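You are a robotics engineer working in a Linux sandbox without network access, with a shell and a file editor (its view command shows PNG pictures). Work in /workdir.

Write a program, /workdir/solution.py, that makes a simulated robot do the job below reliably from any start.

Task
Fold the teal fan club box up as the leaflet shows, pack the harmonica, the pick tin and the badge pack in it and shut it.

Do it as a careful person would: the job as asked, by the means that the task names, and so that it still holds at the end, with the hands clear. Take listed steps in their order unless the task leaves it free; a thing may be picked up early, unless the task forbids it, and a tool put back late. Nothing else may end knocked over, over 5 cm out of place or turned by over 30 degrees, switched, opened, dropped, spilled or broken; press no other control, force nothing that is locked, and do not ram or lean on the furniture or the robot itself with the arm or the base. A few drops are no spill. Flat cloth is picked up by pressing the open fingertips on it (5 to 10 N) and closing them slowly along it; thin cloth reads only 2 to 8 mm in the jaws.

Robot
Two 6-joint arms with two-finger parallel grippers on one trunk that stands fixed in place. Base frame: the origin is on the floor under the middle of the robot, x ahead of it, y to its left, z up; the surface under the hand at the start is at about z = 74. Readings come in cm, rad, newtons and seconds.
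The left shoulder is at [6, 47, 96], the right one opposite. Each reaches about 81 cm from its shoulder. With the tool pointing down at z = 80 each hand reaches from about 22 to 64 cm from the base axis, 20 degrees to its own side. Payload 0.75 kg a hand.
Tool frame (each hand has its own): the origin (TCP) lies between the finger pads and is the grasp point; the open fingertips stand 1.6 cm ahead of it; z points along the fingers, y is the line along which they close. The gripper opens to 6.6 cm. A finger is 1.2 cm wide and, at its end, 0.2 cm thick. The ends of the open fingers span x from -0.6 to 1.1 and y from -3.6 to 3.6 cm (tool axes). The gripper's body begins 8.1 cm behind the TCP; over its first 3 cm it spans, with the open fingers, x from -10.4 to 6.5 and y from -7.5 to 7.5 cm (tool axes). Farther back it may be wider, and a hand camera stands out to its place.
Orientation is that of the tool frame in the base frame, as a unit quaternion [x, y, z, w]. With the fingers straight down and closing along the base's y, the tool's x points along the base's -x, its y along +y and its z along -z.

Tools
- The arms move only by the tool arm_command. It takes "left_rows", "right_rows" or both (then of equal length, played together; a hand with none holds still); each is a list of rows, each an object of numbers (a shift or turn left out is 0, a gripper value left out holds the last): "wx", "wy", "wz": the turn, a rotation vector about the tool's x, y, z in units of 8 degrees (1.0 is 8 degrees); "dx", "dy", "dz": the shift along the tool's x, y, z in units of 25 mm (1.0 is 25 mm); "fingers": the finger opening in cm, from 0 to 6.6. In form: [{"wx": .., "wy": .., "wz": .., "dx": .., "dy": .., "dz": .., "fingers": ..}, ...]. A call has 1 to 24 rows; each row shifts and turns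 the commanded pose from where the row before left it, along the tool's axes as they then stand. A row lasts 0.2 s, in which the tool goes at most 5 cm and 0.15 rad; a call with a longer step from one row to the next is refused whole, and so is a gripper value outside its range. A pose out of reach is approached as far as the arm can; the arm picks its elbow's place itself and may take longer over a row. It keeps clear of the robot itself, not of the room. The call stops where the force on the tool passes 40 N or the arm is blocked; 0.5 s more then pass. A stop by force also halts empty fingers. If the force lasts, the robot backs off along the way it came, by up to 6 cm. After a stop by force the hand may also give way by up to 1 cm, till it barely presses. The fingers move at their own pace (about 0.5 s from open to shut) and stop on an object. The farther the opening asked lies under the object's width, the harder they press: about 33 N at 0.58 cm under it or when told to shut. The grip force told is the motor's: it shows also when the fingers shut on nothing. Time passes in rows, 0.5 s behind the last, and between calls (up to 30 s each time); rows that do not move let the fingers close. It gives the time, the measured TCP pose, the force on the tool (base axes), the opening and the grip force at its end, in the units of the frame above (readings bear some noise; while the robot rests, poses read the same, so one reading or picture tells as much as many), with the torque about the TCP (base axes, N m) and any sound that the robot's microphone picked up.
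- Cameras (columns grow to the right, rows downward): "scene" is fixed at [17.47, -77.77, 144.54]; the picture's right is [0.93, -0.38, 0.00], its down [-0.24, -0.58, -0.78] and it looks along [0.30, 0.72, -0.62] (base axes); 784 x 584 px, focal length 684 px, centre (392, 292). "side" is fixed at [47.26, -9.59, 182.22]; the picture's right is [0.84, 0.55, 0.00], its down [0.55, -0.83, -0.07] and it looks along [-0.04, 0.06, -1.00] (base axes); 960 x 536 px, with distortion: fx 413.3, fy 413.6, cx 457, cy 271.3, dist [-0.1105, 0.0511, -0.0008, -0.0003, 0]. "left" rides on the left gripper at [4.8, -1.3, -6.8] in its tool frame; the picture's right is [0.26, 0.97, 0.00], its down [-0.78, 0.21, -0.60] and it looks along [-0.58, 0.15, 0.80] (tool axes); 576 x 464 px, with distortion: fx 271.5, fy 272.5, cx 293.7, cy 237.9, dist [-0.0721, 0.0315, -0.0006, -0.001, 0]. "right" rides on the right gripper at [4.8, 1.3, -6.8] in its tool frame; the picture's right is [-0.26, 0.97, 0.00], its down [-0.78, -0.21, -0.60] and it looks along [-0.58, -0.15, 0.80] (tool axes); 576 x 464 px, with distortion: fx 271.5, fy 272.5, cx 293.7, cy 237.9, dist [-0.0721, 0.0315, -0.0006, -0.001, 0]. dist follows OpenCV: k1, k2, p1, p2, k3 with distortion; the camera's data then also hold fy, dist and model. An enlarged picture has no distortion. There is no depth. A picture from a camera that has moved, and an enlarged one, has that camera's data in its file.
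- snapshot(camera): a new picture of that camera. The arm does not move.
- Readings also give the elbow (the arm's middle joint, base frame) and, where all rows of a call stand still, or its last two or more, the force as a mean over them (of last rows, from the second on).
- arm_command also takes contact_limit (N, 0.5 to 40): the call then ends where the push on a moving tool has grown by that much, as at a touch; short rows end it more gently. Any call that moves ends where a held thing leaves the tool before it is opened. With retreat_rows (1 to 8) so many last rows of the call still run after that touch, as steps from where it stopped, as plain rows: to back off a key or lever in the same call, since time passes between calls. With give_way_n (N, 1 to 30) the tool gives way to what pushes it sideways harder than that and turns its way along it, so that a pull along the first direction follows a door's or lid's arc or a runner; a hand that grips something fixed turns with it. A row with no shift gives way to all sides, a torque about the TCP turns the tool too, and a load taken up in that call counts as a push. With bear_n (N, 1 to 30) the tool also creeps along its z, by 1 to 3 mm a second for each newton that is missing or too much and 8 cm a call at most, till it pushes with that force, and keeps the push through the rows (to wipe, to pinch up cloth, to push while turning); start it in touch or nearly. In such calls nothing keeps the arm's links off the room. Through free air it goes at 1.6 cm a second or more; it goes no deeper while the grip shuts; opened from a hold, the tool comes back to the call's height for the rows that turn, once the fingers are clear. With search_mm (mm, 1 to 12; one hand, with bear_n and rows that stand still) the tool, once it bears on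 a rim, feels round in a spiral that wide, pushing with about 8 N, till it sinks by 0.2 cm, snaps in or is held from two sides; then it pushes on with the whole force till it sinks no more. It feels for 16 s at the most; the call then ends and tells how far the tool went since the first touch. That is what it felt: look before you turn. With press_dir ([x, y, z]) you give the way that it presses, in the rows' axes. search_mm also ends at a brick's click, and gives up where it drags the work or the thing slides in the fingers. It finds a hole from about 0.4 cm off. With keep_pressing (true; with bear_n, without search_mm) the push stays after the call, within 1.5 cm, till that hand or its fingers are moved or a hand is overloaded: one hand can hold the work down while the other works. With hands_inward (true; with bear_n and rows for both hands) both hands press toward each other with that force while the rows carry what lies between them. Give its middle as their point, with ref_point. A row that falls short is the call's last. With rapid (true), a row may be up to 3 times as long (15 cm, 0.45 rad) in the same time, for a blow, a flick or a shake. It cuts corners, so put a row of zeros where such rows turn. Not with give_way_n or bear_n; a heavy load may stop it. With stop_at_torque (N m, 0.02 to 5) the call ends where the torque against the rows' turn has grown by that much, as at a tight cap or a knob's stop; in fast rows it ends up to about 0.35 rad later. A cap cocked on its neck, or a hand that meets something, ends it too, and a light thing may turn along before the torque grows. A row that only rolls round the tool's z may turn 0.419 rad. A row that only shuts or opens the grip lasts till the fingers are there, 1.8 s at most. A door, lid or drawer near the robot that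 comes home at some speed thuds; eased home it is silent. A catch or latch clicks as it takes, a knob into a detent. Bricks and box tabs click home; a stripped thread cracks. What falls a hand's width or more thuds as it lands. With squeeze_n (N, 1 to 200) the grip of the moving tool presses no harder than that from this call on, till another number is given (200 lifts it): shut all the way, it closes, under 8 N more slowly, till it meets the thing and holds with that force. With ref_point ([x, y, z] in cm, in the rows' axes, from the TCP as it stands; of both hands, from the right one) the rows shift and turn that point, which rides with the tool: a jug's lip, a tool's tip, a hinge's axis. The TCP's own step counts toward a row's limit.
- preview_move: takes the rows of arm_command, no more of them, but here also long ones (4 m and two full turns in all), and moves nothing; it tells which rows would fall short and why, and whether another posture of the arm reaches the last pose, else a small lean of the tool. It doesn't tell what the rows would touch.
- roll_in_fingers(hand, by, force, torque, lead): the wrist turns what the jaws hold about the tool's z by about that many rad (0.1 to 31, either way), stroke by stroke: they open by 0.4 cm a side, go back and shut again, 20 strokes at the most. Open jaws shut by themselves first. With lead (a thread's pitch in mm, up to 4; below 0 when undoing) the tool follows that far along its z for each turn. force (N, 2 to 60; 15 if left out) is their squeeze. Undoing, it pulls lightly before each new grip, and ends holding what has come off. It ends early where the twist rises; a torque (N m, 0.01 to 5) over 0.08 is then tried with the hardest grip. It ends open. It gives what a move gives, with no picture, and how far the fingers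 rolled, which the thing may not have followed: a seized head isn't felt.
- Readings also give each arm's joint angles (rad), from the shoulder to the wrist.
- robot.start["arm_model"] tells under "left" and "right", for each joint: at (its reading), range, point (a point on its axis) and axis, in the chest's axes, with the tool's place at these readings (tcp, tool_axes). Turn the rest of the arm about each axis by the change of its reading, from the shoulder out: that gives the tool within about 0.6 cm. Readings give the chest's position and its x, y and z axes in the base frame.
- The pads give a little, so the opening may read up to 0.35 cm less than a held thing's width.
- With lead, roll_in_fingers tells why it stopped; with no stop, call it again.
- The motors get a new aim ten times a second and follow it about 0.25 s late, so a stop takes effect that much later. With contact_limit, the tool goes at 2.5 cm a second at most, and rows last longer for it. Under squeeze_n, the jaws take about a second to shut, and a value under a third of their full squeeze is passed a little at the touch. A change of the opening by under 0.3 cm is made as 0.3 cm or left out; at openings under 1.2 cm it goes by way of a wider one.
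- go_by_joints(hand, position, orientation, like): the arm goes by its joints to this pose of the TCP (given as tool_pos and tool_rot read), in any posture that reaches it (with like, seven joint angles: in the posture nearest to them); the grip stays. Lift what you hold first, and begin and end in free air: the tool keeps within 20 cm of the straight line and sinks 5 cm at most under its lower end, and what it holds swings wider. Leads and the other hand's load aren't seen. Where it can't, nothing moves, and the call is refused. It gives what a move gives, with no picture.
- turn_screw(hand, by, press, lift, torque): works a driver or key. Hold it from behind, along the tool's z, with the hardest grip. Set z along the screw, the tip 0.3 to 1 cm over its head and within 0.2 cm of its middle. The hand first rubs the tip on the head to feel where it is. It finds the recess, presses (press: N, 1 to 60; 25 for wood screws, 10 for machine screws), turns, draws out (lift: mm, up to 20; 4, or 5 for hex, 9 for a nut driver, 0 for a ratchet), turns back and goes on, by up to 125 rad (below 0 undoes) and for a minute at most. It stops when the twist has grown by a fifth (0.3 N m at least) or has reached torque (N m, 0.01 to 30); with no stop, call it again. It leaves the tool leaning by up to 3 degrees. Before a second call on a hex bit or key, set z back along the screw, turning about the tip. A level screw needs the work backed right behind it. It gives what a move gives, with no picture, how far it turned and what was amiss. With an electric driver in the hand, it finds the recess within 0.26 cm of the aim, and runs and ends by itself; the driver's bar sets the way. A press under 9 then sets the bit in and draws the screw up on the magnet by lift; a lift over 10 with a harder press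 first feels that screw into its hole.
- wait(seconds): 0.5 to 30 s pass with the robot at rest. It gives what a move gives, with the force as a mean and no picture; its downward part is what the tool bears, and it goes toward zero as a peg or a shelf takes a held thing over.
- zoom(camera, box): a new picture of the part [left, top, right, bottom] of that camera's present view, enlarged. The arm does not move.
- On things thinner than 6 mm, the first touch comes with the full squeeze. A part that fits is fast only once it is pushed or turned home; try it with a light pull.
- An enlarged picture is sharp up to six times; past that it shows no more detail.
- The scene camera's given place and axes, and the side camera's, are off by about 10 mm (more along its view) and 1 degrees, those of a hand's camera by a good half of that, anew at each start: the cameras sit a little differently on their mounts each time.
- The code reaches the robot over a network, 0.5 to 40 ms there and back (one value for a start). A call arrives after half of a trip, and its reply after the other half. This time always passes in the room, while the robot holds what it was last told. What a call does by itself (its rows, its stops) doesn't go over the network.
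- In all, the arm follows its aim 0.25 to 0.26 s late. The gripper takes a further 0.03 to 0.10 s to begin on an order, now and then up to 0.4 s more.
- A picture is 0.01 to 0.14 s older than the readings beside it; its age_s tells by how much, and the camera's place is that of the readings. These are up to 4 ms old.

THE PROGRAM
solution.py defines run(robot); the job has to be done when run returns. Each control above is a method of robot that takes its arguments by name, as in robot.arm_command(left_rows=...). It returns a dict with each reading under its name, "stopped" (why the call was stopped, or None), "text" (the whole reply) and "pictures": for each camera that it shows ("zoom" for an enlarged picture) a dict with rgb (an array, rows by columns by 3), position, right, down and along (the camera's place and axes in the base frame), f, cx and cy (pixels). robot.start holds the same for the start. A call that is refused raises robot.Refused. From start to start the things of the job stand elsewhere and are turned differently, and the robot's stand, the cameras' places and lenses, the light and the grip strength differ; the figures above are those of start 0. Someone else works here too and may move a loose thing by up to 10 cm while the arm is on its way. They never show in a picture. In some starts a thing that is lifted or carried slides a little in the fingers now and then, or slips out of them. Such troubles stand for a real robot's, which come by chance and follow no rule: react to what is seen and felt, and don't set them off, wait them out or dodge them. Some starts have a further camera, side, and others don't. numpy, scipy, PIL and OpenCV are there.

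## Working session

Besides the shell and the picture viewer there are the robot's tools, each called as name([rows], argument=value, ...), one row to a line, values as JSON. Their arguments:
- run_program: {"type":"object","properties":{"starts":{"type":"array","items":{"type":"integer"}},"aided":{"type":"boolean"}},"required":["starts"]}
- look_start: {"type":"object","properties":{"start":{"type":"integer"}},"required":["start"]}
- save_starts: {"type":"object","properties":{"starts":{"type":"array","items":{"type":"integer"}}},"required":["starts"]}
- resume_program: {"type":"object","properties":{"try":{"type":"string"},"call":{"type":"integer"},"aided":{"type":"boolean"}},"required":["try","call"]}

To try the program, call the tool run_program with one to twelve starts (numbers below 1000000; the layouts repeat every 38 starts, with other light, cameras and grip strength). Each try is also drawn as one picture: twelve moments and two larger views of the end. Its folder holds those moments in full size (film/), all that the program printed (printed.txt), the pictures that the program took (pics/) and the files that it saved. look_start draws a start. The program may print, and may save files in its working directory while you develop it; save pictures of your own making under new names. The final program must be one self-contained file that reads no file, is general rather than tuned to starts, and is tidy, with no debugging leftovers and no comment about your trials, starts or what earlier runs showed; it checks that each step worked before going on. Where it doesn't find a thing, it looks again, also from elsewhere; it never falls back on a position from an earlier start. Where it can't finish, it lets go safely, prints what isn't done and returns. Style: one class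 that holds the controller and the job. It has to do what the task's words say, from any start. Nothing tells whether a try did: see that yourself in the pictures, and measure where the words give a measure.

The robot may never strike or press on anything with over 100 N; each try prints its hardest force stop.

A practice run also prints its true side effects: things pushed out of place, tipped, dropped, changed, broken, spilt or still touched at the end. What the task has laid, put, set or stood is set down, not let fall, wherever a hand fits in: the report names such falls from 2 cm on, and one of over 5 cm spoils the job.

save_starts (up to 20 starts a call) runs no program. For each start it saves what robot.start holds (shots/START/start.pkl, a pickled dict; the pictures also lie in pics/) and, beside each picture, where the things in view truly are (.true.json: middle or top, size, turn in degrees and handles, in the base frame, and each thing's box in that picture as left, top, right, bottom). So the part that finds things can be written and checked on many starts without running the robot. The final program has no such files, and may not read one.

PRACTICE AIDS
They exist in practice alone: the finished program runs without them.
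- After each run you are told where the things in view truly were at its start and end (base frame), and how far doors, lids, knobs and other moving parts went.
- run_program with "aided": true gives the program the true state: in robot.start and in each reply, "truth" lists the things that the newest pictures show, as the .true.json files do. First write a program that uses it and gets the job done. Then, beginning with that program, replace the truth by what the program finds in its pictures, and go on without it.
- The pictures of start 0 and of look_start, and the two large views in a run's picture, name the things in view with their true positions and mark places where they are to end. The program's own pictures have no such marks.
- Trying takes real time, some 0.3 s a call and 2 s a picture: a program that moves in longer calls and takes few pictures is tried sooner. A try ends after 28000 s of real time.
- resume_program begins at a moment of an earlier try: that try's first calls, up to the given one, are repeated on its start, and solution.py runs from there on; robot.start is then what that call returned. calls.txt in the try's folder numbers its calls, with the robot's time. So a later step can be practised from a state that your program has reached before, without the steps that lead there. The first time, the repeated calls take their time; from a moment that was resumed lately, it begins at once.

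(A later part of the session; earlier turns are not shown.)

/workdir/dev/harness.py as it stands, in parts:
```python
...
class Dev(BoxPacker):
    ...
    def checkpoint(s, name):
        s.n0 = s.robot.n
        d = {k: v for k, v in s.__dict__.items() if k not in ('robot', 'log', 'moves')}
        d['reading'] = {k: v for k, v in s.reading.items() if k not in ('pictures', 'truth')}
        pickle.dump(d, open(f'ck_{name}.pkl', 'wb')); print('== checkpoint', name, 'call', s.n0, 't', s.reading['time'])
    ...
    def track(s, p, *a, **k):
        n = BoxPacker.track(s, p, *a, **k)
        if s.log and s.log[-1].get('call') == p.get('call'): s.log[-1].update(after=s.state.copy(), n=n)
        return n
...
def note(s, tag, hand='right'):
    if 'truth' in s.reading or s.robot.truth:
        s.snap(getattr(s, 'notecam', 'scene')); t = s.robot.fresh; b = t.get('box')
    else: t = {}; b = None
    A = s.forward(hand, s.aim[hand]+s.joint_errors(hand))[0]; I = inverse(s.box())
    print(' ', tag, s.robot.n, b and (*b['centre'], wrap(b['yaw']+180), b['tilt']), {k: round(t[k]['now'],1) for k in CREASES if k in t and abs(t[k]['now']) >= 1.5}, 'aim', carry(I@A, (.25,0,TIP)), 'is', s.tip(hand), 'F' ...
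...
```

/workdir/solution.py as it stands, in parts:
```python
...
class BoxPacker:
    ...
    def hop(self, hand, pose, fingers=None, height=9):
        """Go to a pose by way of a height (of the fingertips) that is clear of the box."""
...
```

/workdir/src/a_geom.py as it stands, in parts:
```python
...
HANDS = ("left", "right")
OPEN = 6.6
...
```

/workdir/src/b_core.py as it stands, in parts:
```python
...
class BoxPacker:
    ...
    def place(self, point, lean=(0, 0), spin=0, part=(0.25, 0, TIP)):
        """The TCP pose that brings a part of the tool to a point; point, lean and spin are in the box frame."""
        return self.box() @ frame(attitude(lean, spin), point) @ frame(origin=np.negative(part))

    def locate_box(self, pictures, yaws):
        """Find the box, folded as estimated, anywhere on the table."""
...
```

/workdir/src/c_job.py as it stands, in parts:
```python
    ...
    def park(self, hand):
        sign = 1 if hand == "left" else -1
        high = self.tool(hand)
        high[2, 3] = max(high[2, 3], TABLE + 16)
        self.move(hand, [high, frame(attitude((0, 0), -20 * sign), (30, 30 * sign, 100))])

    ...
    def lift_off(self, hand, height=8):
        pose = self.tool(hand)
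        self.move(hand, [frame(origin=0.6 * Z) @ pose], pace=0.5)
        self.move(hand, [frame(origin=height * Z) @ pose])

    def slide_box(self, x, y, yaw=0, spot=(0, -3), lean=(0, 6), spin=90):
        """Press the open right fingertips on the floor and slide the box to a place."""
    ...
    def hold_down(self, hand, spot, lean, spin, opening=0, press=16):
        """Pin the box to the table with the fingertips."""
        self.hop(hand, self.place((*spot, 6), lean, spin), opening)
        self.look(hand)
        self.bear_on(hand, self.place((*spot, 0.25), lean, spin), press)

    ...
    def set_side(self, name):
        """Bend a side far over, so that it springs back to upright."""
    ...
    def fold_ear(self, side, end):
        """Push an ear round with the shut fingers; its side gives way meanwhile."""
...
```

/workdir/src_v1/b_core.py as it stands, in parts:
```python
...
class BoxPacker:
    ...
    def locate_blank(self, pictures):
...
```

```bash
cd /workdir; cat src/c_job.py
```

```text
    # ------------------------------------------------------------ looking

    def look(self, camera):
        """Correct the estimate by a new picture, also where the box has been shifted a little."""
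        picture = self.snap(camera)
        for shift in (0, 1.2, 2.5):
            self.loosen_box(shift, 2.5 * shift)
            if self.track(picture):
                return
        raise Hitch("the box is not as expected")

    def tip(self, hand, side=0):
        """Box-frame place of the fingertip on that side of the tool, or of the point between both."""
        return carry(inverse(self.box()) @ self.tool(hand), (0.25, side * self.width(hand) / 2, TIP))

    def park(self, hand):
        sign = 1 if hand == "left" else -1
        high = self.tool(hand)
        high[2, 3] = max(high[2, 3], TABLE + 16)
        self.move(hand, [high, frame(attitude((0, 0), -20 * sign), (30, 30 * sign, 100))])

    def hop(self, hand, pose, fingers=None, height=9):
        """Go to a pose by way of a height (of the fingertips) that is clear of the box."""
        way = [self.tool(hand), pose.copy()]
        if np.linalg.norm(way[0][:2, 3] - pose[:2, 3]) < 1 and abs(rotvec(way[0][:3, :3] @ pose[:3, :3].T)).max() < 0.1:
            way = []
        for point in way:
            point[2, 3] = max(point[2, 3], TABLE + height + TIP)
        self.move(hand, way + [pose], fingers=fingers, rest=1)

    def inspect(self, hand, spot, spin, lean=(0, 0), height=11):
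        self.hop(hand, self.place((*spot, height), lean, spin))
        return self.look(hand)

    def survey(self):
        """Find the blank, and learn each arm's errors by seeing it from several postures."""
        pictures = [self.label(name, self.robot.start["pictures"][name]) for name in self.fixed_cameras + list(HANDS)]
        self.locate_box(pictures, np.arange(-84, 85, 3))
        for picture in pictures:
            self.track(picture)
        for hand in HANDS:
            self.synchronise(hand)
        self.park("left")
        self.study("right", [(-6, -6, 88, (0, 0), 0), (-6, 4, 86, (15, 15), -60), (-4, -12, 84, (25, -10), 40),
                             (-8, -2, 84, (-10, 20), 110), (-4, -14, 88, (0, 0), 170), (-8, 6, 83, (0, 30), 60)])

    def study(self, hand, views):
        x, y = self.state[:2]
        for ahead, aside, z, lean, spin in views:
            self.move(hand, [frame(attitude(lean, spin), (np.clip(x + ahead, 30, 42), y + aside, z))], fingers=OPEN, rest=2)
            self.look(hand)
        self.sight_fingers(self.snap(hand))

    # ------------------------------------------------------------ holding and sliding the box

    def bear_on(self, hand, pose, press):
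        """Come down onto the card with the tool at pose, and bear on it."""
        self.move(hand, [frame(origin=0.6 * Z) @ pose], pace=1.5, rest=1)
        self.settle(hand, 0.15)
        self.move(hand, [pose], pace=0.5, rest=1, press=press)

    def lift_off(self, hand, height=8):
        pose = self.tool(hand)
        self.move(hand, [frame(origin=0.6 * Z) @ pose], pace=0.5)
        self.move(hand, [frame(origin=height * Z) @ pose])

    def slide_box(self, x, y, yaw=0, spot=(0, -3), lean=(0, 6), spin=90):
        """Press the open right fingertips on the floor and slide the box to a place."""
        goal = np.array([x, y, yaw])
        for attempt in range(8):
            self.hop("right", self.place((*spot, 7), lean, spin), OPEN)
            self.look("right")
            start = self.state[BOX].copy()
            if (abs(goal - start) < np.multiply((0.9, 0.9, 2.5), 1 + attempt / 6)).all():
                return
            hold = self.place((*spot, 0.25), lean, spin)
            self.bear_on("right", hold, 8)
            grasp, hold = inverse(self.box()) @ self.tool("right"), inverse(self.box()) @ hold
            shares = np.linspace(0, 1, 9)[1:, None] ** (1, 0.6 if y < start[1] else 1.6, 1)
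            way = (goal - start)[:2] @ self.box()[:2, :2]
            self.move("right", [self.box(start + share * (goal - start)) @ hold for share in shares], 1.0,
                      press=12, push=6 * way / max(1, np.linalg.norm(way)), rest=1, may_stop=True)
            moved = self.tool("right") @ inverse(grasp)
            self.state[BOX] = *moved[:2, 3], np.degrees(np.arctan2(moved[1, 0], moved[0, 0]))
            self.loosen_box(0.8, 3)
            self.lift_off("right", 4)
        raise Trouble("the box could not be slid into reach")

    # ------------------------------------------------------------ folding with one hand

    def astride(self, spot, out, spin, roll, width):
        """The pose with the inner fingertip on a spot; a positive roll lifts the finger that lies towards out."""
        inner = -np.sign(polar(spin + 90) @ out)
        part = (0.25, inner * (width / 2 + 0.25 * (roll > 0)), TIP)
        return self.place((*(spot - 0.25 * (roll > 0) * out), 0.17), roll * out, spin, part)

    def land_astride(self, spot, out, spin, tilt, opening):
        self.hop("right", frame(origin=4 * Z) @ self.astride(spot, out, spin, tilt, opening), opening)
        self.look("right")
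        self.bear_on("right", self.astride(spot, out, spin, tilt, opening), 10)

    def pinch_and_roll(self, out, spin, span, angle, most, limit):
        """Shut the jaws on a panel's edge, roll about the inner fingertip and let go.  Gives the angle reached."""
        inner = -np.sign(polar(spin + 90) @ out)
        opening, squeeze = (span - 0.5) * (angle < 4), 6 if angle < 25 else 12
        self.grip("right", opening, 7, squeeze_n=squeeze)
        self.note("closed")
        spot, width = self.tip("right", inner)[:2], self.width("right")
        if self.squeeze("right") < 2 or width < 0.12:
            return None
        angle = 82 if width < 1 else max(angle + 6, np.degrees(np.arccos(min(1, width / span))))
        roll = np.clip(limit - angle, 5, most)
        self.move("right", [self.astride(spot, out, spin, 0, width)], 0.8, press=18, push=-4 * out, may_stop=True)
        self.grip("right", opening, 2, squeeze_n=squeeze + 3)
        self.move("right", [self.astride(spot, out, spin, roll, width)], 0.8, press=18, push=-4 * out, may_stop=True)
        self.note("rolled")
        if self.squeeze("right") < 2 or self.width("right") < 0.12:
            angle = None
        spot, width = self.tip("right", inner)[:2] + 0.25 * out, self.width("right")
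        wide = min(OPEN, max(width + 1, span * polar(springback((angle or 0) + roll))[0] + 1.5))
        self.move("right", [self.astride(spot, out, spin, roll / 2, width)], 1.2, press=10, may_stop=True)
        self.move("right", [self.astride(spot, out, spin, max(0, roll / 2 - 4), wide), self.astride(spot, out, spin, 0, wide)],
                  1.2, wide, press=9, may_stop=True)
        self.note("rest")
        return angle and angle + roll

    def ratchet(self, name, crease, out, spin, span, goal, inset=1.1):
        """With the right hand alone, work a panel up off the table till it rests at goal degrees or more."""
        for tilt in (-2.2, -2.8, -1.7, -2.2, -3.4, -2.2, -1.2, -2.8, -2.2, -4):
            angle = self.fold(name)
            self.land_astride(crease - inset * out, out, spin, tilt * (angle < 4), min(OPEN, span + inset + 0.5))
            for most in (24, 48, 48, 48, 48)[int(angle >= 4):]:
                reached = self.pinch_and_roll(out, spin, span, angle, most, goal / 0.6 + 30)
                angle = springback(reached) if reached else angle
                if not reached or angle >= goal:
                    break
            self.grip("right", OPEN)
            self.loosen_box(1.2, 3)
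            self.expect(name, angle, 14)
            self.lift_off("right")
            self.synchronise("right")
            self.inspect("right", crease - 4 * out, spin)
            self.note("lifted")
            if self.doubt(name) < 4 and self.fold(name) > goal - 3:
                return
        raise Trouble(f"the {name} panel could not be raised")

    def raise_side(self, name):
        out = np.array([SIGN[name], 0.0])
        self.ratchet(name, 8.15 * out, out, 90, 5.0, 60)

    # ------------------------------------------------------------ folding with both hands

    def hold_down(self, hand, spot, lean, spin, opening=0, press=16):
        """Pin the box to the table with the fingertips."""
        self.hop(hand, self.place((*spot, 6), lean, spin), opening)
        self.look(hand)
        self.bear_on(hand, self.place((*spot, 0.25), lean, spin), press)

    def panel(self, name, angles):
        """A panel's frame within the box frame, with some fold angles changed."""
        state = self.state.copy()
        for crease, angle in angles.items():
            state[3 + CREASES.index(crease)] = angle
        return inverse(self.box()) @ self.frames(state)[NAMES.index(name)]

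    def touching(self, panel, point, depth, lean, spin):
        """The pose in which the last depth cm of the shut fingers touch a panel's outer face, the tips over point."""
        normal = attitude(lean, spin).T @ panel[:3, 2]
        corners = np.array([(a * (0.5 + 0.37 * t), b * (0.2 + 0.44 * t), -t)
                            for t in (0, depth) for a in (-1, 1) for b in (-1, 1)])
        return self.place(carry(panel, (*point, -HALF - (corners @ normal).max())), lean, spin)

    def measure(self, hand, names, views):
        """Look from one view (spot, spin, lean) after another till these folds have been seen."""
        for spot, spin, lean in views:
            self.hop(hand, self.place((*spot, 11), lean, spin), OPEN)
            self.look(hand)
            if max(map(self.doubt, names)) < 4:
                return True
        return False

    def set_side(self, name):
        """Bend a side far over, so that it springs back to upright."""
        sign = SIGN[name]

        def at(angle):
            lean = (-np.interp(angle, (70, 130), (8, 0)) * (name == "far"), 10)
            return self.touching(self.panel(name, {name: angle}), (sign * 12, -2), 1.2, lean, -90)

        for last in (170, 174, 177):
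            first = self.fold(name)
            self.hop("right", frame(origin=7 * Z) @ at(first - 16))
            self.look("right")
            self.grip("right", 0, 1)
            self.move("right", [at(angle) for angle in np.linspace(first - 16, last, 14)], 1.2, rest=2, press=3)
            self.note("pushed")
            self.move("right", [at(angle) for angle in np.linspace(last, 75, 8)], 1.5)
            self.lift_off("right", 6)
            self.loosen_box(0.3, 1.5)
            self.expect(name, 85, 10)
            seen = self.measure("right", [name], [((sign * 3, -3), -90, (0, 12)), ((0, -6), -90, (10 * sign, 12))])
            self.note("side")
            self.est()
            if seen and self.fold(name) > 86:
                return
        raise Trouble(f"the {name} side does not stay upright")

    def fold_ear(self, side, end):
        """Push an ear round with the shut fingers; its side gives way meanwhile."""
        name, sign, way = f"{side} {end} ear", SIGN[side], SIGN[end]
        if end == "back":
            hand, lean, spin = "right", (-10 if side == "far" else 0, 8), -90
            views = [((sign * 5, -5), -90, (0, 12)), ((sign * 2, -3), -90, (10 * sign, 12))]
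        else:
            hand, lean, spin = "left", (15, -32) if side == "far" else (0, -30), 0
            views = [((sign * 5, 13), 20, (15, -28)), ((sign * 3, 15), 90, (15, -28))]

        def at(angle):
            give = np.interp(angle, (0, 15, 40, 60, 80, 120), (0, 4, 4, 2, 0, -5))
            return self.touching(self.panel(name, {name: angle, side: self.fold(side) + give}),
                                 (sign * 10.5, way * 12.7), 2.2, lean, spin)

        for last in (120, 128, 135):
            first = self.fold(name)
            aside = self.box()[:3, :3] @ (polar(first) * (sign, way) @ [X, Y])
            self.hop(hand, frame(origin=7 * Z + 2 * aside) @ at(first))
            self.look(hand)
            self.grip(hand, 0, 1)
            self.move(hand, [frame(origin=3 * Z + 2 * aside) @ at(first), frame(origin=1.3 * aside) @ at(first)], 1.5)
            self.note("down", hand)
            self.move(hand, [at(angle) for angle in np.linspace(first, 60, 6)], 1.0, rest=1)
            self.note("half", hand)
            self.move(hand, [at(angle) for angle in np.linspace(60, last, 6)[1:]], 1.0, rest=1)
            self.note("pushed", hand)
            self.move(hand, [at(90), at(45)], 1.5)
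            self.lift_off(hand, 6)
            self.loosen_box(0.3, 1.5)
            self.expect(name, 50, 18)
            self.expect(side, self.fold(side), 3)
            seen = self.measure(hand, [name], views)
            self.note("ear", hand)
            self.est()
            if seen and self.fold(name) > 52:
                return
        raise Trouble(f"the {name} does not stay folded in")

    def jaw(self, v, w, lean, opening, side):
        """The left hand's pose, jaws across the front wall, with the inner (side -1) or outer fingertip at v, w."""
        return self.place((0, v, w), (0, -lean), 0, (0.25, side * opening / 2, TIP))

    def raise_front(self):
        """Take the inner wall by its faces and swing the front wall up with it."""
        def on_arc(front):
            return (8.66, 0) + 5.66 * polar(front) + 2.8 * polar(54)

        self.hold_down("right", (0, -3), (0, 25), -90, OPEN, 20)
        self.hop("left", self.jaw(*on_arc(0) + 8 * polar(54), 36, 0, 0), OPEN)
        self.look("left")
        self.est()
        self.move("left", [self.jaw(*on_arc(0), 36, 0, 0)], 1.2, 5.4, 1)
        self.note("astride", "left")
        self.grip("left", 0, 6, squeeze_n=14)
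        self.note("pinched", "left")
        self.move("left", [self.jaw(*on_arc(front), 36, 0, 0) for front in range(10, 61, 10)], 0.8, rest=1)
        self.note("lifted", "left")
        arc = [self.jaw(*(8.66, 0) + 4.0 * polar(angle), 36, OPEN, 1) for angle in range(15, 106, 10)]
        self.grip("left", 3, 1)
        self.move("left", [self.jaw(v, w, 36, OPEN, 1) for v, w in ((17.5, 4), (17, 1.4), (14.5, 0.8))], 1.2, OPEN)
        self.note("under", "left")
        self.move("left", arc, 1.0, rest=1)
        self.note("up", "left")
        self.move("left", arc[:1:-1] + [self.jaw(*(8.66, 0) + 16 * polar(42), 36, OPEN, 1)], 1.5)
        self.note("off", "left")
        self.lift_off("right", 4)
        self.expect("front", 45, 12)
        self.expect("inner", 32, 10)
        self.expect("top", 2, 2)
        for side in ("near", "far"):
            self.expect(side, self.fold(side), 3)
            self.expect(side + " front ear", 65, 4)
        self.measure("left", ["front", "inner"], [((-3, 19), 0, (15, -25)), ((3, 19), 90, (10, -25))])
        self.est()

    def lock_front(self):
        self.hold_down("right", (0, -5), (0, 25), -90, OPEN, 18)
        self.hop("left", self.jaw(20, 7, 42, 5.3, 1), 5.3)
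        self.look("left")
        self.est()
        for v, w in ((19.5, 4.2), (14, 3.9), (12.5, 3.7), (11, 3.4), (8.95, 3.2)):
            self.move("left", [self.jaw(v, w, 42, 5.3, 1)], 1.0, rest=1)
            self.note(f"A {v} {w}", "left")
        for w, lean, opening in ((3.2, 28, 4.7), (3.2, 14, 4.3), (3.2, 0, 3.9), (2.6, 0, 3.0), (2.0, 0, 2.0), (1.7, 0, 1.3), (1.5, 0, 0.6)):
            self.move("left", [self.jaw(8.9, w, lean, max(opening, 1), 1)], 0.6, opening, rest=1, squeeze_n=20)
            self.note(f"B {w} {lean} {opening}", "left")
            if self.lag("left")[2] < -1.6:
                raise Trouble("jam")
        self.move("left", [self.jaw(8.9, 1.0, 0, 1, 1)], 0.6, rest=2, press=10)
        self.note("pressed", "left")
        self.grip("left", 3)
        self.note("opened", "left")
        self.lift_off("left")
        self.note("off", "left")
```

```bash
cd /workdir; for f in dev/harness.py dev/build.py dev/mock.py dev/e9.py dev/e10.py dev/e7.py dev/t_find.py dev/pr.sh dev/show.py; do echo "=== $f"; cat $f; done
```

```text
=== dev/harness.py

import pickle, base64, zlib, traceback, time
np.set_printoptions(precision=2, suppress=True, linewidth=220)
SHORT = {'right side':'near','left side':'far','right front ear':'near front ear','left front ear':'far front ear','right back ear':'near back ear','left back ear':'far back ear','front wall':'front','wall top':'top','inner wall':'inner','back wall':'back','lid':'lid','lid flap':'flap','right lid wing':'near wing','left lid wing':'far wing'}
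class Proxy:
    def __init__(s, robot, n0=0):
        s.r, s.start, s.Refused, s.n, s.truth, s.fresh = robot, robot.start, robot.Refused, n0, {}, {}
        s.take(robot.start)
    def take(s, r):
        if 'truth' in r:
            s.fresh = {}
            for o in r['truth']:
                n = o['name'].replace('teal fan club box', '').strip() or 'box'
                s.truth[SHORT.get(n, n)] = s.fresh[SHORT.get(n, n)] = o
    def __getattr__(s, name):
        def f(**k):
            s.n += 1
            r = getattr(s.r, name)(**k); s.take(r)
            if r.get('stopped'): print('   STOPPED call', s.n, r['stopped'])
            for l in r['text'].split('\n'):
                if any(w in l.lower() for w in ('sound', 'click', 'thud', 'hear', 'short', 'crack')): print('   NOTE call', s.n, l[:200])
            return r
        return f
class Dev(BoxPacker):
    def __init__(s, robot, saved=None):
        s.log, s.moves = [], []
        if saved:
            s.__dict__.update(pickle.loads(zlib.decompress(base64.b64decode(saved)))); s.robot = Proxy(robot, s.n0)
            if 'slack' not in s.__dict__: s.slack={h:np.zeros(6) for h in HANDS}; s.learnt={h:np.zeros((2,6)) for h in HANDS}
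        else:
            BoxPacker.__init__(s, Proxy(robot))
    def checkpoint(s, name):
        s.n0 = s.robot.n
        d = {k: v for k, v in s.__dict__.items() if k not in ('robot', 'log', 'moves')}
        d['reading'] = {k: v for k, v in s.reading.items() if k not in ('pictures', 'truth')}
        pickle.dump(d, open(f'ck_{name}.pkl', 'wb')); print('== checkpoint', name, 'call', s.n0, 't', s.reading['time'])
    def play(s, rows, **o):
        ok = BoxPacker.play(s, rows, **o)
        for h in rows: s.moves.append((s.robot.n, h, s.aim[h].copy(), s.slack[h].copy(), s.read_joints(h), s.read_pose(h), s.command[h].copy(), s.reading[h+'_ft_force']+s.reading[h+'_ft_torque']))
        return ok
    def snap(s, name):
        p = BoxPacker.snap(s, name); p['call'] = s.robot.n
        s.log.append(dict({k: v for k, v in p.items() if k != 'smooth'}, state=s.state.copy(), cover=s.cover.copy(), truth=dict(s.robot.fresh), reading={k: v for k, v in s.reading.items() if k not in ('pictures', 'truth', 'text')}))
        return p
    def track(s, p, *a, **k):
        n = BoxPacker.track(s, p, *a, **k)
        if s.log and s.log[-1].get('call') == p.get('call'): s.log[-1].update(after=s.state.copy(), n=n)
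        return n
    def tr(s, tag=''):
        t = s.robot.fresh; b = t.get('box')
        print('  ', tag, 'call', s.robot.n, 'true', b and (b['centre'], wrap(b['yaw']+180), b['tilt']), {k: round(t[k]['now']) for k in CREASES if k in t and abs(t[k]['now']) >= .5}, 'est', s.state[BOX])
    def cheat(s):
        for k in CREASES:
            if k in s.robot.fresh: s.state[3+CREASES.index(k)] = s.robot.fresh[k]['now']
    def say(s, hand, tag='', point=(0, 0, TIP)):
        T = s.tool(hand); A = s.forward(hand, s.aim[hand]+s.joint_errors(hand))[0]; I = inverse(s.box())
        print('  ', tag, hand, 'aim', carry(I@A, point), 'is', carry(I@T, point), 'F', np.array(s.reading[hand+'_ft_force'])@s.box()[:3,:3], 'w', s.reading[hand+'_grip_width'], s.reading[hand+'_grasp_force'])
    def peek(s, tag, hand='right', part=(0.25, 0, TIP), cam='scene'):
        s.snap(cam); t = s.robot.fresh; b = t.get('box'); T = s.tool(hand); A = s.forward(hand, s.aim[hand]+s.joint_errors(hand))[0]; I = inverse(s.box())
        print(' ', tag, s.robot.n, b and (*b['centre'], wrap(b['yaw']+180), b['tilt']), {k: round(t[k]['now'],1) for k in CREASES if k in t and abs(t[k]['now']) >= .7}, 'aim', carry(I@A, part), 'is', carry(I@T, part), 'F', (np.array(s.reading[hand+'_ft_force'])@s.box()[:3,:3]).round(0), 'w', s.reading[hand+'_grip_width'], s.reading[hand+'_grasp_force'])
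    def dump(s):
        pickle.dump(dict(log=s.log, moves=s.moves, arms=s.arms, mount=s.mount), open('log.pkl', 'wb'))
def run(robot):
    j = Dev(robot, SAVED)
    try: experiment(j)
    except Exception: print(traceback.format_exc())
    j.dump(); print('\n' * 3000)
def note(s, tag, hand='right'):
    if 'truth' in s.reading or s.robot.truth:
        s.snap(getattr(s, 'notecam', 'scene')); t = s.robot.fresh; b = t.get('box')
    else: t = {}; b = None
    A = s.forward(hand, s.aim[hand]+s.joint_errors(hand))[0]; I = inverse(s.box())
    print(' ', tag, s.robot.n, b and (*b['centre'], wrap(b['yaw']+180), b['tilt']), {k: round(t[k]['now'],1) for k in CREASES if k in t and abs(t[k]['now']) >= 1.5}, 'aim', carry(I@A, (.25,0,TIP)), 'is', s.tip(hand), 'F', (np.array(s.reading[hand+'_ft_force'])@s.box()[:3,:3]).round(0), 'w', s.width(hand), s.squeeze(hand))
Dev.note = note
def est(s): print('   est', s.state[BOX], {k: round(s.fold(k),1) for k in CREASES if abs(s.fold(k)) > 1.5})
Dev.est = est
=== dev/build.py
import sys,glob,base64,zlib
# build.py exp.py [checkpoint.pkl]  |  build.py final
src=''.join(open(f).read() for f in sorted(glob.glob('/workdir/src/*.py')))
if sys.argv[1]!='final':
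    saved=base64.b64encode(zlib.compress(open(sys.argv[2],'rb').read())).decode() if len(sys.argv)>2 else None
    src+=open('/workdir/dev/harness.py').read()+f'SAVED={saved!r}\n'+open(sys.argv[1]).read()
compile(src,'s','exec');open('/workdir/solution.py','w').write(src)
=== dev/mock.py
# kinematic dry run of solution.py: mock.py START [true box x y yaw]
import sys,pickle,os,io,contextlib,json
import numpy as np
G={};exec(open('/workdir/solution.py').read(),G);globals().update({k:v for k,v in G.items() if not k.startswith('__')})
os.makedirs('/tmp/mock',exist_ok=True);os.chdir('/tmp/mock')
from scipy.spatial import cKDTree
def cub(x,y,z):
    g=[np.linspace(a,b,int(abs(b-a)/1.)+2) for a,b in(x,y,z)];p=np.stack(np.meshgrid(*g),-1).reshape(-1,3)
    return p[np.any([(p[:,k]==g[k][0])|(p[:,k]==g[k][-1]) for k in range(3)],0)]
BODY=np.vstack([cub((-3,3),(-7.5,7.5),(-8.1,-11)),cub((-10.4,-3),(-2.5,2.5),(-8.1,-13)),cub((3,6.5),(-3,3),(-6,-10)),cub((-3,3),(-3,3),(-11,-22))])
def hull(w):
    f=[(0.3+a*(.5+.37*t),sg*(w/2+b*(.2+.44*t)),TIP-t) for t in np.arange(0,8,1.) for a in(-1,0,1) for b in(0,1) for sg in(-1,1)]
    return np.vstack([BODY,f])
CARD=[]
for k,n in enumerate(NAMES):
    g=np.stack(np.meshgrid(np.arange(-14,14,.5),np.arange(-35,20,.5)),-1).reshape(-1,2);g=np.vstack([g[within(PANELS[n][3],g)],EDGE_PLACE[EDGE_PANEL==k,:2]]);CARD.append(np.c_[g,0*g[:,0]])
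JOB=[]
_i=G['Dev'].__init__
def init(s,*a): JOB.append(s);_i(s,*a)
G['Dev'].__init__=init
G['Dev'].squeeze=lambda s,h:5
G['Dev'].width=lambda s,h:max(.3,s.reading[h+'_grip_width'])
G['Dev'].note=lambda s,t,h='right':setattr(m,'tag',t)
def _track(s,p,*a,**k):
    for n in CREASES:
        if s.doubt(n)>4: s.expect(n,getattr(s,'mockrest',{}).get(n,s.fold(n)+10*('ear' in n)+5*(n in SIGN)),1)
    return 100
G['Dev'].track=_track
class Mock:
    Refused=RuntimeError
    def __init__(s,d):
        d['truth']=[dict(name=n,now=60) for n in CREASES]
        s.start=d;s.J=BoxPacker(s);s.q={h:s.J.read_joints(h) for h in HANDS};s.c={h:s.J.read_pose(h) for h in HANDS};s.w={h:6.6 for h in HANDS};s.t=0;s.n=0
        if SAVED:
            v=pickle.loads(zlib.decompress(base64.b64decode(SAVED)));s.c=dict(v['command']);s.q=dict(v['aim']);s.w={h:v['reading'][h+'_grip_width'] for h in HANDS};s.n=v['n0']
    def reply(s):
        s.n+=1;r=dict(s.start,time=s.t,text='',stopped=None);r.pop('truth',0)
        for h in HANDS:
            q=s.q[h]-s.J.softness(h,s.q[h]).mean(0);T=s.J.forward(h,q)[0]
            r.update({h+'_tool_pos':T[:3,3],h+'_tool_rot':Rotation.from_matrix(T[:3,:3]).as_quat(),h+'_joint angles':np.insert(q,2,0),h+'_grip_width':s.w[h]})
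        return r
    def arm_command(s,left_rows=None,right_rows=None,**k):
        R=dict(left=left_rows,right=right_rows);n=max(len(r or[]) for r in R.values());assert n<=24;worst=[99,99,99,99,99];C=cKDTree(np.vstack([carry(f,c) for f,c in zip(JOB[0].frames(),CARD)]))
        for i in range(n):
            for h in HANDS:
                if R[h]:
                    r=R[h][i];x=np.r_[[r.get(a,0)*2.5 for a in('dx','dy','dz')],[np.radians(r.get(a,0)*8) for a in('wx','wy','wz')]]
                    assert np.linalg.norm(x[:3])<=5 and np.linalg.norm(x[3:])<=.15
                    s.c[h]=s.c[h]@twist(x);q=s.J.solve(h,s.c[h],s.q[h]);s.w[h]=r.get('fingers',s.w[h])
                    if q is None:print('MOCK unreachable',s.n+1,h)
                    else:s.q[h]=q
            T={h:s.J.forward(h,s.q[h]-s.J.softness(h,s.q[h]).mean(0)+JOB[0].joint_errors(h))[0] for h in HANDS};P={h:carry(T[h],hull(s.w[h])) for h in HANDS};A=np.vstack(list(P.values()));B=np.vstack([p[:len(BODY)] for p in P.values()])
            worst=np.minimum(worst,[cKDTree(P['left']).query(P['right'],distance_upper_bound=6)[0].min(),np.hypot(np.maximum(A[:,0]-18.5,0),np.maximum(A[:,2]-83,0)).min(),B[:,2].min()-74,C.query(B,distance_upper_bound=6)[0].min(),np.r_[A[A[:,1]>7,2],99].min()-76.9])
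        bad=np.where(worst<[2.3,1.2,1.2,1.2,1.2],worst.round(1),9);new=(bad!=getattr(s,'bad',9)).any() and (bad<9).any();s.bad=bad
        if new:print('MOCK call',s.n+1,'after',getattr(s,'tag',''),'hands/stand/table/card/items',worst)
        s.t+=.5+.2*n;return s.reply()
    def go_by_joints(s,hand,position,orientation,like=None):
        s.c[hand]=frame(Rotation.from_quat(orientation).as_matrix(),position);s.q[hand]=s.J.solve(hand,s.c[hand],s.q[hand]);return s.reply()
    def snapshot(s,camera):
        s.n+=1;p=s.start['pictures'][camera];return dict(text='',stopped=None,pictures={camera:dict(p,rgb=p['rgb']*0)})
    def wait(s,seconds):return s.reply()
m=Mock(pickle.load(open(f'/workdir/shots/{sys.argv[1]}/start.pkl','rb')));buf=io.StringIO()
G['MOCK']=True;G['STIFFNESS']=G['STIFFNESS']*1e6
with contextlib.redirect_stdout(buf):run(m)
o=buf.getvalue();i=o.find('Traceback')
print('\n'.join(l for l in o.split('\n') if l.startswith('MOCK') or 'checkpoint' in l));print(o[i:].strip()[-900:] if i>=0 else 'ok',m.n,round(m.t))
=== dev/e9.py
def experiment(j):
    j.park('left')
    j.slide_box(37.5,-19.5,spin=-90);j.note('slid');j.hop('right',j.place((0,-10,14),(0,10),-90))
    j.hold_down('left',(0,11.2),(12,-30),0,press=18);j.note('hold','left')
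    for side in('near','far'): j.set_side(side)
    j.checkpoint('set')
    for side in('near','far'): j.fold_ear(side,'back')
    j.lift_off('left',9)
    j.hold_down('right',(0,-3),(0,15),-90,OPEN);j.note('hold')
    for side in('near','far'): j.fold_ear(side,'front')
    j.lift_off('right',4);j.park('left')
    j.checkpoint('ears')
=== dev/e10.py
def experiment(j):
    j.raise_front()
    j.park('left')
    j.slide_box(35,-10,spin=-90);j.note('slid')
    j.checkpoint('front')
    j.lock_front()
=== dev/e7.py
LEFT=[(-8,22,90,(5,-10),-50),(-4,20,87,(25,-20),20),(-8,18,86,(0,-35),-100),(-8,20,88,(15,-15),-170),(-8,16,85,(30,-25),-50)]
def experiment(j):
    j.raise_side('far');j.est()
    j.slide_box(40,-21);j.note('slid');j.est()
    j.raise_side('near');j.est()
    j.checkpoint('sides')
    j.park('right');j.study('left',LEFT)
    j.checkpoint('hold')
    for side in('far','near'):
        j.hold_down('left',(-5.5*SIGN[side],16.5),(10+5*(side=='near'),-27),0);j.note('hold','left')
        for end in('front','back'): j.fold_ear(side,end)
        j.lift_off('left')
    j.checkpoint('ears')
=== dev/t_find.py
import pickle,json,types,time,sys
src=open('src/a_geom.py').read()+open('src/b_core.py').read();exec(src)
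np.set_printoptions(precision=2,suppress=True,linewidth=200)
for s in range(20):
    d=pickle.load(open(f'shots/{s}/start.pkl','rb'));t0=time.time()
    b=[o for o in json.load(open(f'shots/{s}/pics/000_scene.true.json'))['things'] if o['name']=='teal fan club box'][0]
    J=BoxPacker(types.SimpleNamespace(start=d));pics=[J.label(n,d['pictures'][n]) for n in('scene','right','left')]
    sc=J.locate_blank(pics);tr=np.r_[b['centre'][:2],wrap(b['yaw']+180)];e0=J.state[BOX]-tr
    n=[J.track(p) for p in pics]
    print(s,round(sc,2),e0,n,J.state[BOX]-tr,np.sqrt(np.diag(J.cover))[:3],round(time.time()-t0,1), abs(J.posture('right',J.read_pose('right'))-J.read_joints('right')).max().round(3),abs(J.posture('left',J.read_pose('left'))-J.read_joints('left')).max().round(3))
=== dev/pr.sh
#!/bin/bash
# print the newest run's output; $2: regex of fold names to hide
n=$(ls /workdir/runs | tail -1 | cut -c1-3)
for d in /workdir/runs/${n}_*; do echo "#### $d"; grep -v '^$' $d/printed.txt | tail -n ${1:-80} | sed 's/np.float64//g' | sed -E "s/'(${2:-zz})': [-0-9.()]*,? ?//g; s/ front ear/FE/g; s/ back ear/BE/g; s/'//g; s/ +/ /g" | cut -c1-220; done; date
=== dev/show.py
import sys;sys.path.insert(0,'/workdir/dev')
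from lib import *
# show.py RUN calls... : logged pictures (scene ones cropped round the box), suffix d draws the estimate
J,d=load(sys.argv[1]);ims=[]
for a in sys.argv[2:]:
    p=min(d['log'],key=lambda p:abs(p['call']-int(a.rstrip('d'))))
    im=draw(J,p,p.get('after',p['state'])) if a.endswith('d') else (255*(p['rgb'][...,::-1]/255.)**.7).astype('u1')
    if p['camera'] in('scene','side'):
        c=project(p,J.camera(p,p['state']),carry(J.box(p['state']),[[0,0,4]]))[0];h=100 if p['camera']=='scene' else 70
        im=cv2.warpAffine(im,np.array([[232/h,0,288-232/h*c[0]],[0,232/h,232-232/h*c[1]]]),(576,464),flags=cv2.INTER_CUBIC)
    im=cv2.resize(im,(576,464));cv2.putText(im,f"{p['call']} {p['camera']}",(4,16),0,.6,(0,255,255),1);ims.append(im)
n=2 if len(ims)<5 else 3
while len(ims)%n:ims.append(ims[0]*0)
W=np.vstack([np.hstack(ims[i:i+n]) for i in range(0,len(ims),n)])
cv2.imwrite('/tmp/a.png',W if n==2 else cv2.resize(W,None,fx=.8,fy=.8,interpolation=cv2.INTER_AREA))
```

```bash
cd /workdir; python3 - <<'E'
import re
p='dev/harness.py';s=open(p).read()
s=s.replace("""            if 'slack' not in s.__dict__""","""            s.__dict__.setdefault('holding', dict.fromkeys(HANDS)); s.__dict__.setdefault('shown', 0)
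            if 'slack' not in s.__dict__""")
open(p,'w').write(s)
p='dev/t_find.py';s=open(p).read()
s=s.replace("sc=J.locate_blank(pics);","J.locate_box(pics,np.arange(-84,85,3));sc=0;").replace("n=[J.track(p) for p in pics]","n=[(J.track(p),int(J.shown)) for p in pics]")
open(p,'w').write(s)
E
python3 dev/t_find.py; cat dev/lib.py; ls runs/025_start2; ls start0/pics pics | head -40
```

```text
0 0 [-1.8  1.6  0. ] [(True, 322), (True, 275), (True, 90)] [ 0.32  0.08 -0.3 ] [0.55 0.56 0.65] 1.3 0.002 0.002
1 0 [-0.8  2.3 -8. ] [(True, 236), (True, 272), (True, 60)] [ 0.92  0.42 -0.21] [0.62 0.53 0.7 ] 1.3 0.002 0.002
2 0 [0.7 0.8 0. ] [(True, 376), (True, 301), (True, 125)] [1.11 0.3  0.06] [0.5  0.48 0.65] 1.2 0.002 0.001
3 0 [-0.5 -0.7  0. ] [(True, 332), (True, 259), (True, 43)] [-0.5   0.62  0.25] [0.58 0.55 0.7 ] 1.3 0.001 0.001
4 0 [-1.1 -1.3  1. ] [(True, 331), (True, 277), (True, 1)] [ 0.46 -0.38  0.26] [0.62 0.68 0.77] 1.2 0.002 0.002
5 0 [1.9 0.9 1. ] [(True, 258), (True, 204), (True, 71)] [ 0.62  0.08 -0.25] [0.59 0.49 0.69] 1.3 0.001 0.001
6 0 [-0.2  1.8  0. ] [(True, 340), (True, 257), (True, 82)] [-0.    0.25 -0.19] [0.5  0.49 0.64] 1.3 0.002 0.002
7 0 [2.9 1.5 1. ] [(True, 213), (True, 177), (True, 83)] [ 0.52  0.26 -0.15] [0.53 0.5  0.7 ] 1.2 0.002 0.001
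8 0 [-0.6 -1.5  1. ] [(True, 323), (True, 259), (True, 93)] [ 1.19 -0.75 -0.15] [0.58 0.49 0.68] 1.2 0.004 0.001
9 0 [ 0.2 -1.1 -5. ] [(True, 323), (True, 280), (True, 91)] [ 0.78  0.65 -0.12] [0.58 0.49 0.69] 1.2 0.002 0.001
10 0 [1.2 0.9 1. ] [(True, 286), (True, 282), (True, 69)] [-0.16  0.39 -0.29] [0.57 0.5  0.68] 1.3 0.002 0.001
11 0 [ 1.2 -0.2  2. ] [(True, 346), (True, 285), (True, 74)] [ 0.58 -0.05 -0.02] [0.63 0.51 0.74] 1.2 0.001 0.001
12 0 [ 0.5 -1.2 -2. ] [(True, 378), (True, 284), (True, 46)] [ 0.32 -0.04 -0.23] [0.58 0.61 0.7 ] 1.2 0.003 0.003
13 0 [-0.6 -2.   1. ] [(True, 354), (True, 318), (True, 101)] [0.7  0.57 0.11] [0.47 0.49 0.6 ] 1.2 0.002 0.002
14 0 [ 1.8 -0.2  0. ] [(True, 349), (True, 318), (True, 66)] [ 1.22 -0.11 -0.31] [0.54 0.52 0.69] 1.3 0.002 0.001
15 0 [1.4 0.  1. ] [(True, 323), (True, 303), (True, 113)] [ 0.61  0.51 -0.71] [0.49 0.52 0.64] 1.3 0.001 0.002
16 0 [0.1 0.5 1. ] [(True, 389), (True, 330), (True, 98)] [0.09 0.41 0.16] [0.49 0.51 0.67] 1.3 0.003 0.003
17 0 [-0.7  1.   1. ] [(True, 396), (True, 262), (True, 103)] [ 1.29 -0.06 -0.83] [0.49 0.45 0.59] 1.3 0.002 0.002
18 0 [-0.5  1.2  1. ] [(True, 391), (True, 209), (True, 32)] [ 0.32 -0.05  0.04] [0.62 0.56 0.67] 1.2 0.003 0.002
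19 0 [ 1.  -2.2  0. ] [(True, 324), (True, 289), (True, 65)] [-0.29  0.08 -0.37] [0.53 0.51 0.64] 1.2 0.001 0.001
import pickle,json,types,time,sys,glob
exec(''.join(open(f).read() for f in sorted(glob.glob('/workdir/src/*.py'))))
np.set_printoptions(precision=2,suppress=True,linewidth=220)
def load(run):
    if '_' not in run: run=sorted(glob.glob(f'/workdir/runs/{run}_*'))[0].split('/')[-1]
    d=pickle.load(open(f'/workdir/runs/{run}/log.pkl','rb'));J=BoxPacker.__new__(BoxPacker);J.arms=d['arms'];J.mount=d['mount']
    for p in d['log']:p['smooth']=cv2.GaussianBlur(p['rgb'].astype('f4'),(0,0),.8)
    return J,d
def draw(J,pic,state,col=(0,0,255),im=None):
    if im is None: im=(255*(pic['rgb'][...,::-1]/255.)**.7).astype('u1').copy()
    F=J.frames(state);i,l,px,n=visible_edges(pic,J.camera(pic,state),F)
    for p in px:cv2.circle(im,tuple((p*16).round().astype(int)),14,col,-1,cv2.LINE_AA,4)
    return im
calls.txt
ck_ears.pkl
ck_hold.pkl
ck_sides.pkl
film
film.png
log.pkl
pics
printed.txt
solution.py
pics:

start0/pics:
000_left.json
000_left.png
000_right.json
000_right.png
000_scene.json
000_scene.png
000_side.json
000_side.png
```

View /workdir/start0/pics/000_scene.png

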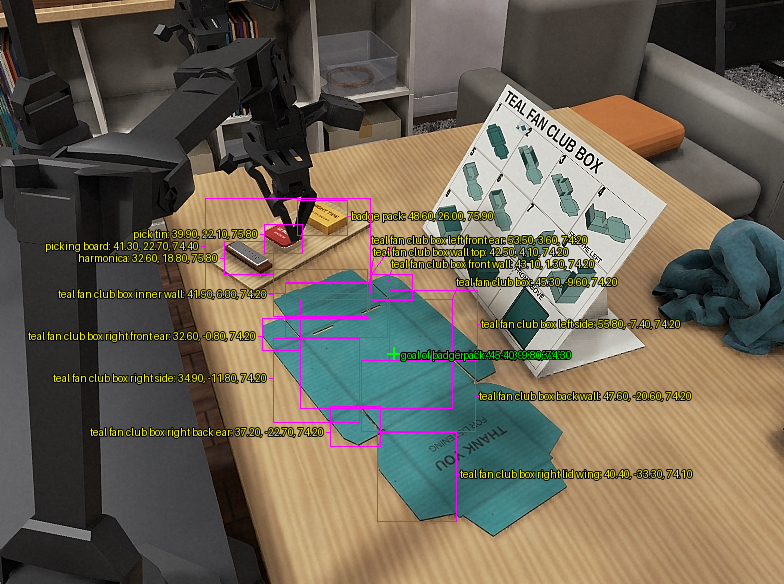

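```bash
cd /workdir; cat > dev/e9.py <<'E'
def experiment(j):
    j.park('left')
    j.slide_box(39,-20,spin=-90);j.note('slid');j.hop('right',j.place((0,-10,14),(0,10),-90))
    j.hold_down('left',(0,11.2),(12,-30),0,press=18);j.note('hold','left')
    for side in('near','far'): j.set_side(side)
    j.checkpoint('set')
    for side in('near','far'): j.fold_ear(side,'back')
    j.lift_off('left',9)
    j.hold_down('right',(0,-3),(0,15),-90,OPEN);j.note('hold')
    for side in('near','far'): j.fold_ear(side,'front')
    j.lift_off('right',4);j.park('left')
    j.checkpoint('ears')
E
python3 dev/build.py dev/e9.py runs/025_start2/ck_hold.pkl; python3 dev/mock.py 2
```

```text
== checkpoint set call 193 t 55.60000000000001
== checkpoint ears call 248 t 125.60000000000011
ok 248 126
```

resume_program(try="025_start2", call=154, aided=true)

```text
start 2: the program ran to its end; ended at 246 s after 25 calls; force stops 1, the hardest at 53 N; side effects: w box front is still touched; w box right side is still touched; picture: runs/034_start2/film.png
truly, at the start (base frame, cm): teal fan club box middle [39.8, -9.8, 74.1], turned 174.0 degrees; harmonica middle [49.1, 19.6, 75.8], turned 95.0 degrees; teal fan club box inside top [39.8, -9.9, 74.3], turned 174.0 degrees; pick tin middle [41.1, 18.8, 75.8], turned 95.0 degrees; badge pack middle [31.6, 18.0, 75.9], turned 95.0 degrees; teal fan club box right side middle [29.2, -8.7, 74.1], turned to -0.0 degrees (shut 90.0, open 0.0); teal fan club box right front ear middle [30.3, 2.5, 74.1], turned to -0.0 degrees (shut 90.0, open 0.0); teal fan club box right back ear middle [28.1, -19.8, 74.1], turned to 0.0 degrees (shut 90.0, open 0.0); picking board middle [39.6, 18.7, 74.4], turned 95.0 degrees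; teal fan club box front wall middle [40.9, 1.3, 74.1], turned to -0.0 degrees (shut 90.0, open 0.0); teal fan club box back wall middle [38.7, -20.9, 74.1], turned to -0.0 degrees (shut 90.0, open 0.0); teal fan club box wall top middle [41.2, 4.2, 74.1], turned to -0.0 degrees (shut 90.0, open 0.0); teal fan club box inner wall middle [41.5, 7.0, 74.1], turned to 0.0 degrees (shut 90.0, open 0.0); teal fan club box left side middle [50.4, -10.8, 74.1], turned to -0.0 degrees (shut 90.0, open 0.0); teal fan club box right lid wing middle [28.0, -30.9, 74.1], turned to 0.0 degrees (shut 90.0, open 0.0); teal fan club box left front ear middle [51.5, 0.4, 74.1], turned to -0.0 degrees (shut 90.0, open 0.0)
truly, at the end (base frame, cm): teal fan club box middle [38.6, -20.1, 74.1], turned 180.0 degrees; harmonica middle [49.1, 19.6, 75.8], turned 95.0 degrees; teal fan club box inside top [38.6, -20.3, 74.3], turned 180.0 degrees; pick tin middle [41.1, 18.8, 75.8], turned 95.0 degrees; badge pack middle [31.6, 18.0, 75.9], turned 95.0 degrees; teal fan club box front wall middle [38.6, -9.0, 74.1], turned to -0.0 degrees (shut 90.0, open 0.0); teal fan club box wall top middle [38.6, -6.1, 74.2], turned to 0.6 degrees (shut 90.0, open 0.0); teal fan club box right side middle [32.4, -20.1, 75.7], turned to 140.7 degrees (shut 90.0, open 0.0); teal fan club box inner wall middle [38.6, -3.3, 74.2], turned to -0.0 degrees (shut 90.0, open 0.0); teal fan club box right front ear middle [32.1, -8.9, 76.1], turned to -8.7 degrees (shut 90.0, open 0.0); teal fan club box right back ear middle [32.1, -31.2, 76.0], turned to -8.2 degrees (shut 90.0, open 0.0); teal fan club box left front ear middle [47.9, -8.9, 76.4], turned to -0.0 degrees (shut 90.0, open 0.0); teal fan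 club box back wall middle [38.6, -31.3, 74.2], turned to 0.1 degrees (shut 90.0, open 0.0); teal fan club box left side middle [47.9, -20.2, 76.4], turned to 64.2 degrees (shut 90.0, open 0.0); teal fan club box left back ear middle [47.8, -31.3, 76.4], turned to 0.2 degrees (shut 90.0, open 0.0); teal fan club box right lid wing middle [28.9, -42.3, 74.2], turned to 0.5 degrees (shut 90.0, open 0.0)
truly, parts that move: teal fan club box right side turns from 90 (shut) to 0 (open) degrees: -0 at the start, -0 to 140.8 on the way, 140.7 at the end; teal fan club box right front ear turns from 90 (shut) to 0 (open) degrees: -0 at the start, -8.7 to 0.3 on the way, -8.7 at the end; teal fan club box right back ear turns from 90 (shut) to 0 (open) degrees: 0 at the start, -8.2 to 0.3 on the way, -8.2 at the end; teal fan club box front wall turns from 90 (shut) to 0 (open) degrees: -0 at the start, -0.1 to 0.2 on the way, -0 at the end; teal fan club box back wall turns from 90 (shut) to 0 (open) degrees: -0 at the start, -0 to 0.2 on the way, 0.1 at the end; teal fan club box wall top turns from 90 (shut) to 0 (open) degrees: -0 at the start, -0 to 0.6 on the way, 0.6 at the end; teal fan club box inner wall turns from 90 (shut) to 0 (open) degrees: 0 at the start, 0 to 0 on the way, -0 at the end; teal fan club box left side turns from 90 (shut) to 0 (open) degrees: -0 at the start, -0 to 64.2 on the way, 64.2 at the end
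```

```bash
cd /workdir; dev/pr.sh 80
```

```text
#### /workdir/runs/034_start2
 slid 165 (38.4, -20.0, 74.1, 0.0, 0) {near: 64.0, far: 64.2} aim [ 0.09 -3.01 7. ] is [ 0.25 -3.03 6.77] F [ 1. -0. -5.] w 6.59 0.0
 hold 175 (38.5, -20.1, 74.2, 0.0, 0) {near: 64.0, far: 64.2} aim [-0. 11.2 0.25] is [ 0.05 11.26 0.36] F [-7. 11. 27.] w 0.0 21.3
 STOPPED call 179 stopped in row 20 (right hand): the force on the tool passed its limit at 53 N (the readings are from after the stop); the commanded pose is now the measured one
Traceback (most recent call last):
 File "solution.py", line 1124, in run
 try: experiment(j)
 ~~~~~~~~~~^^^
 File "solution.py", line 1141, in experiment
 for side in(near,far): j.set_side(side)
 ~~~~~~~~~~^^^^^^
 File "solution.py", line 951, in set_side
 self.move("right", [at(angle) for angle in np.linspace(first - 16, last, 14)], 1.2, rest=2, press=3)
 ~~~~~~~~~^^^^^^^^^^^^^^^^^^^^^^^^^^^^^^^^^^^^^^^^^^^^^^^^^^^^^^^^^^^^^^^^^^^^^^^^^^^^^^^^^^^^^^^^^^^
 File "solution.py", line 522, in move
 raise Hitch(f"the {hand} hand was stopped")
<run_path>.Hitch: the right hand was stopped
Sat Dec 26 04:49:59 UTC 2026
```

```bash
cd /workdir; cat dev/moves.py; python3 dev/moves.py 034 175 180; ls runs/034_start2/film; tail -5 runs/034_start2/calls.txt | cut -c1-300
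```

```text
import sys;sys.path.insert(0,'/workdir/dev')
from lib import *
J,d=load(sys.argv[1]);a,b=map(int,sys.argv[2:4])
L={p['call']:p for p in d['log']};st=d['log'][0]['state']
ev=sorted([(m[0],0,m) for m in d['moves']]+[(p['call'],1,p) for p in d['log']],key=lambda e:e[:2])
for c,k,m in ev:
    if k: st=m.get('after',m['state'])
    if not a<=c<=b: continue
    if k:
        t=m['truth'].get('box');print(c,m['camera'],m.get('n'),'est',st[:3],t and (t['centre'],wrap(t['yaw']+180)))
    else:
        h=m[1];e=st[ERRORS[h]][:6];A=J.forward(h,m[2]+e)[0];T=J.forward(h,m[4]+e)[0]
        print(c,h,'aim',carry(A,(.25,0,TIP)),'is',carry(T,(.25,0,TIP)),'F',np.round(m[7][:3]))
175 scene None est [ 39.07 -19.95   0.03] ([38.5, -20.1, 74.2], 0.0)
176 right aim [ 27.18 -21.96  82.98] is [ 27.09 -21.84  82.98] F [-0.  1.  0.]
177 right True est [ 39.09 -19.95   0.02] ([38.5, -20.1, 74.2], 0.0)
178 right aim [ 27.19 -21.95  82.98] is [ 27.06 -21.89  82.78] F [2. 1. 2.]
179 right aim [ 33.54 -22.06  76.37] is [ 33.54 -22.06  76.37] F [-2. -2.  8.]
00_207s.png
01_207s.png
02_221s.png
03_221s.png
04_223s.png
05_223s.png
06_236s.png
07_236s.png
08_236s.png
09_236s.png
10_246s.png
11_246s.png
175 236.1 s snapshot
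176 238.4 s arm_command
177 238.4 s snapshot
178 241.7 s arm_command
179 246.1 s arm_command
```

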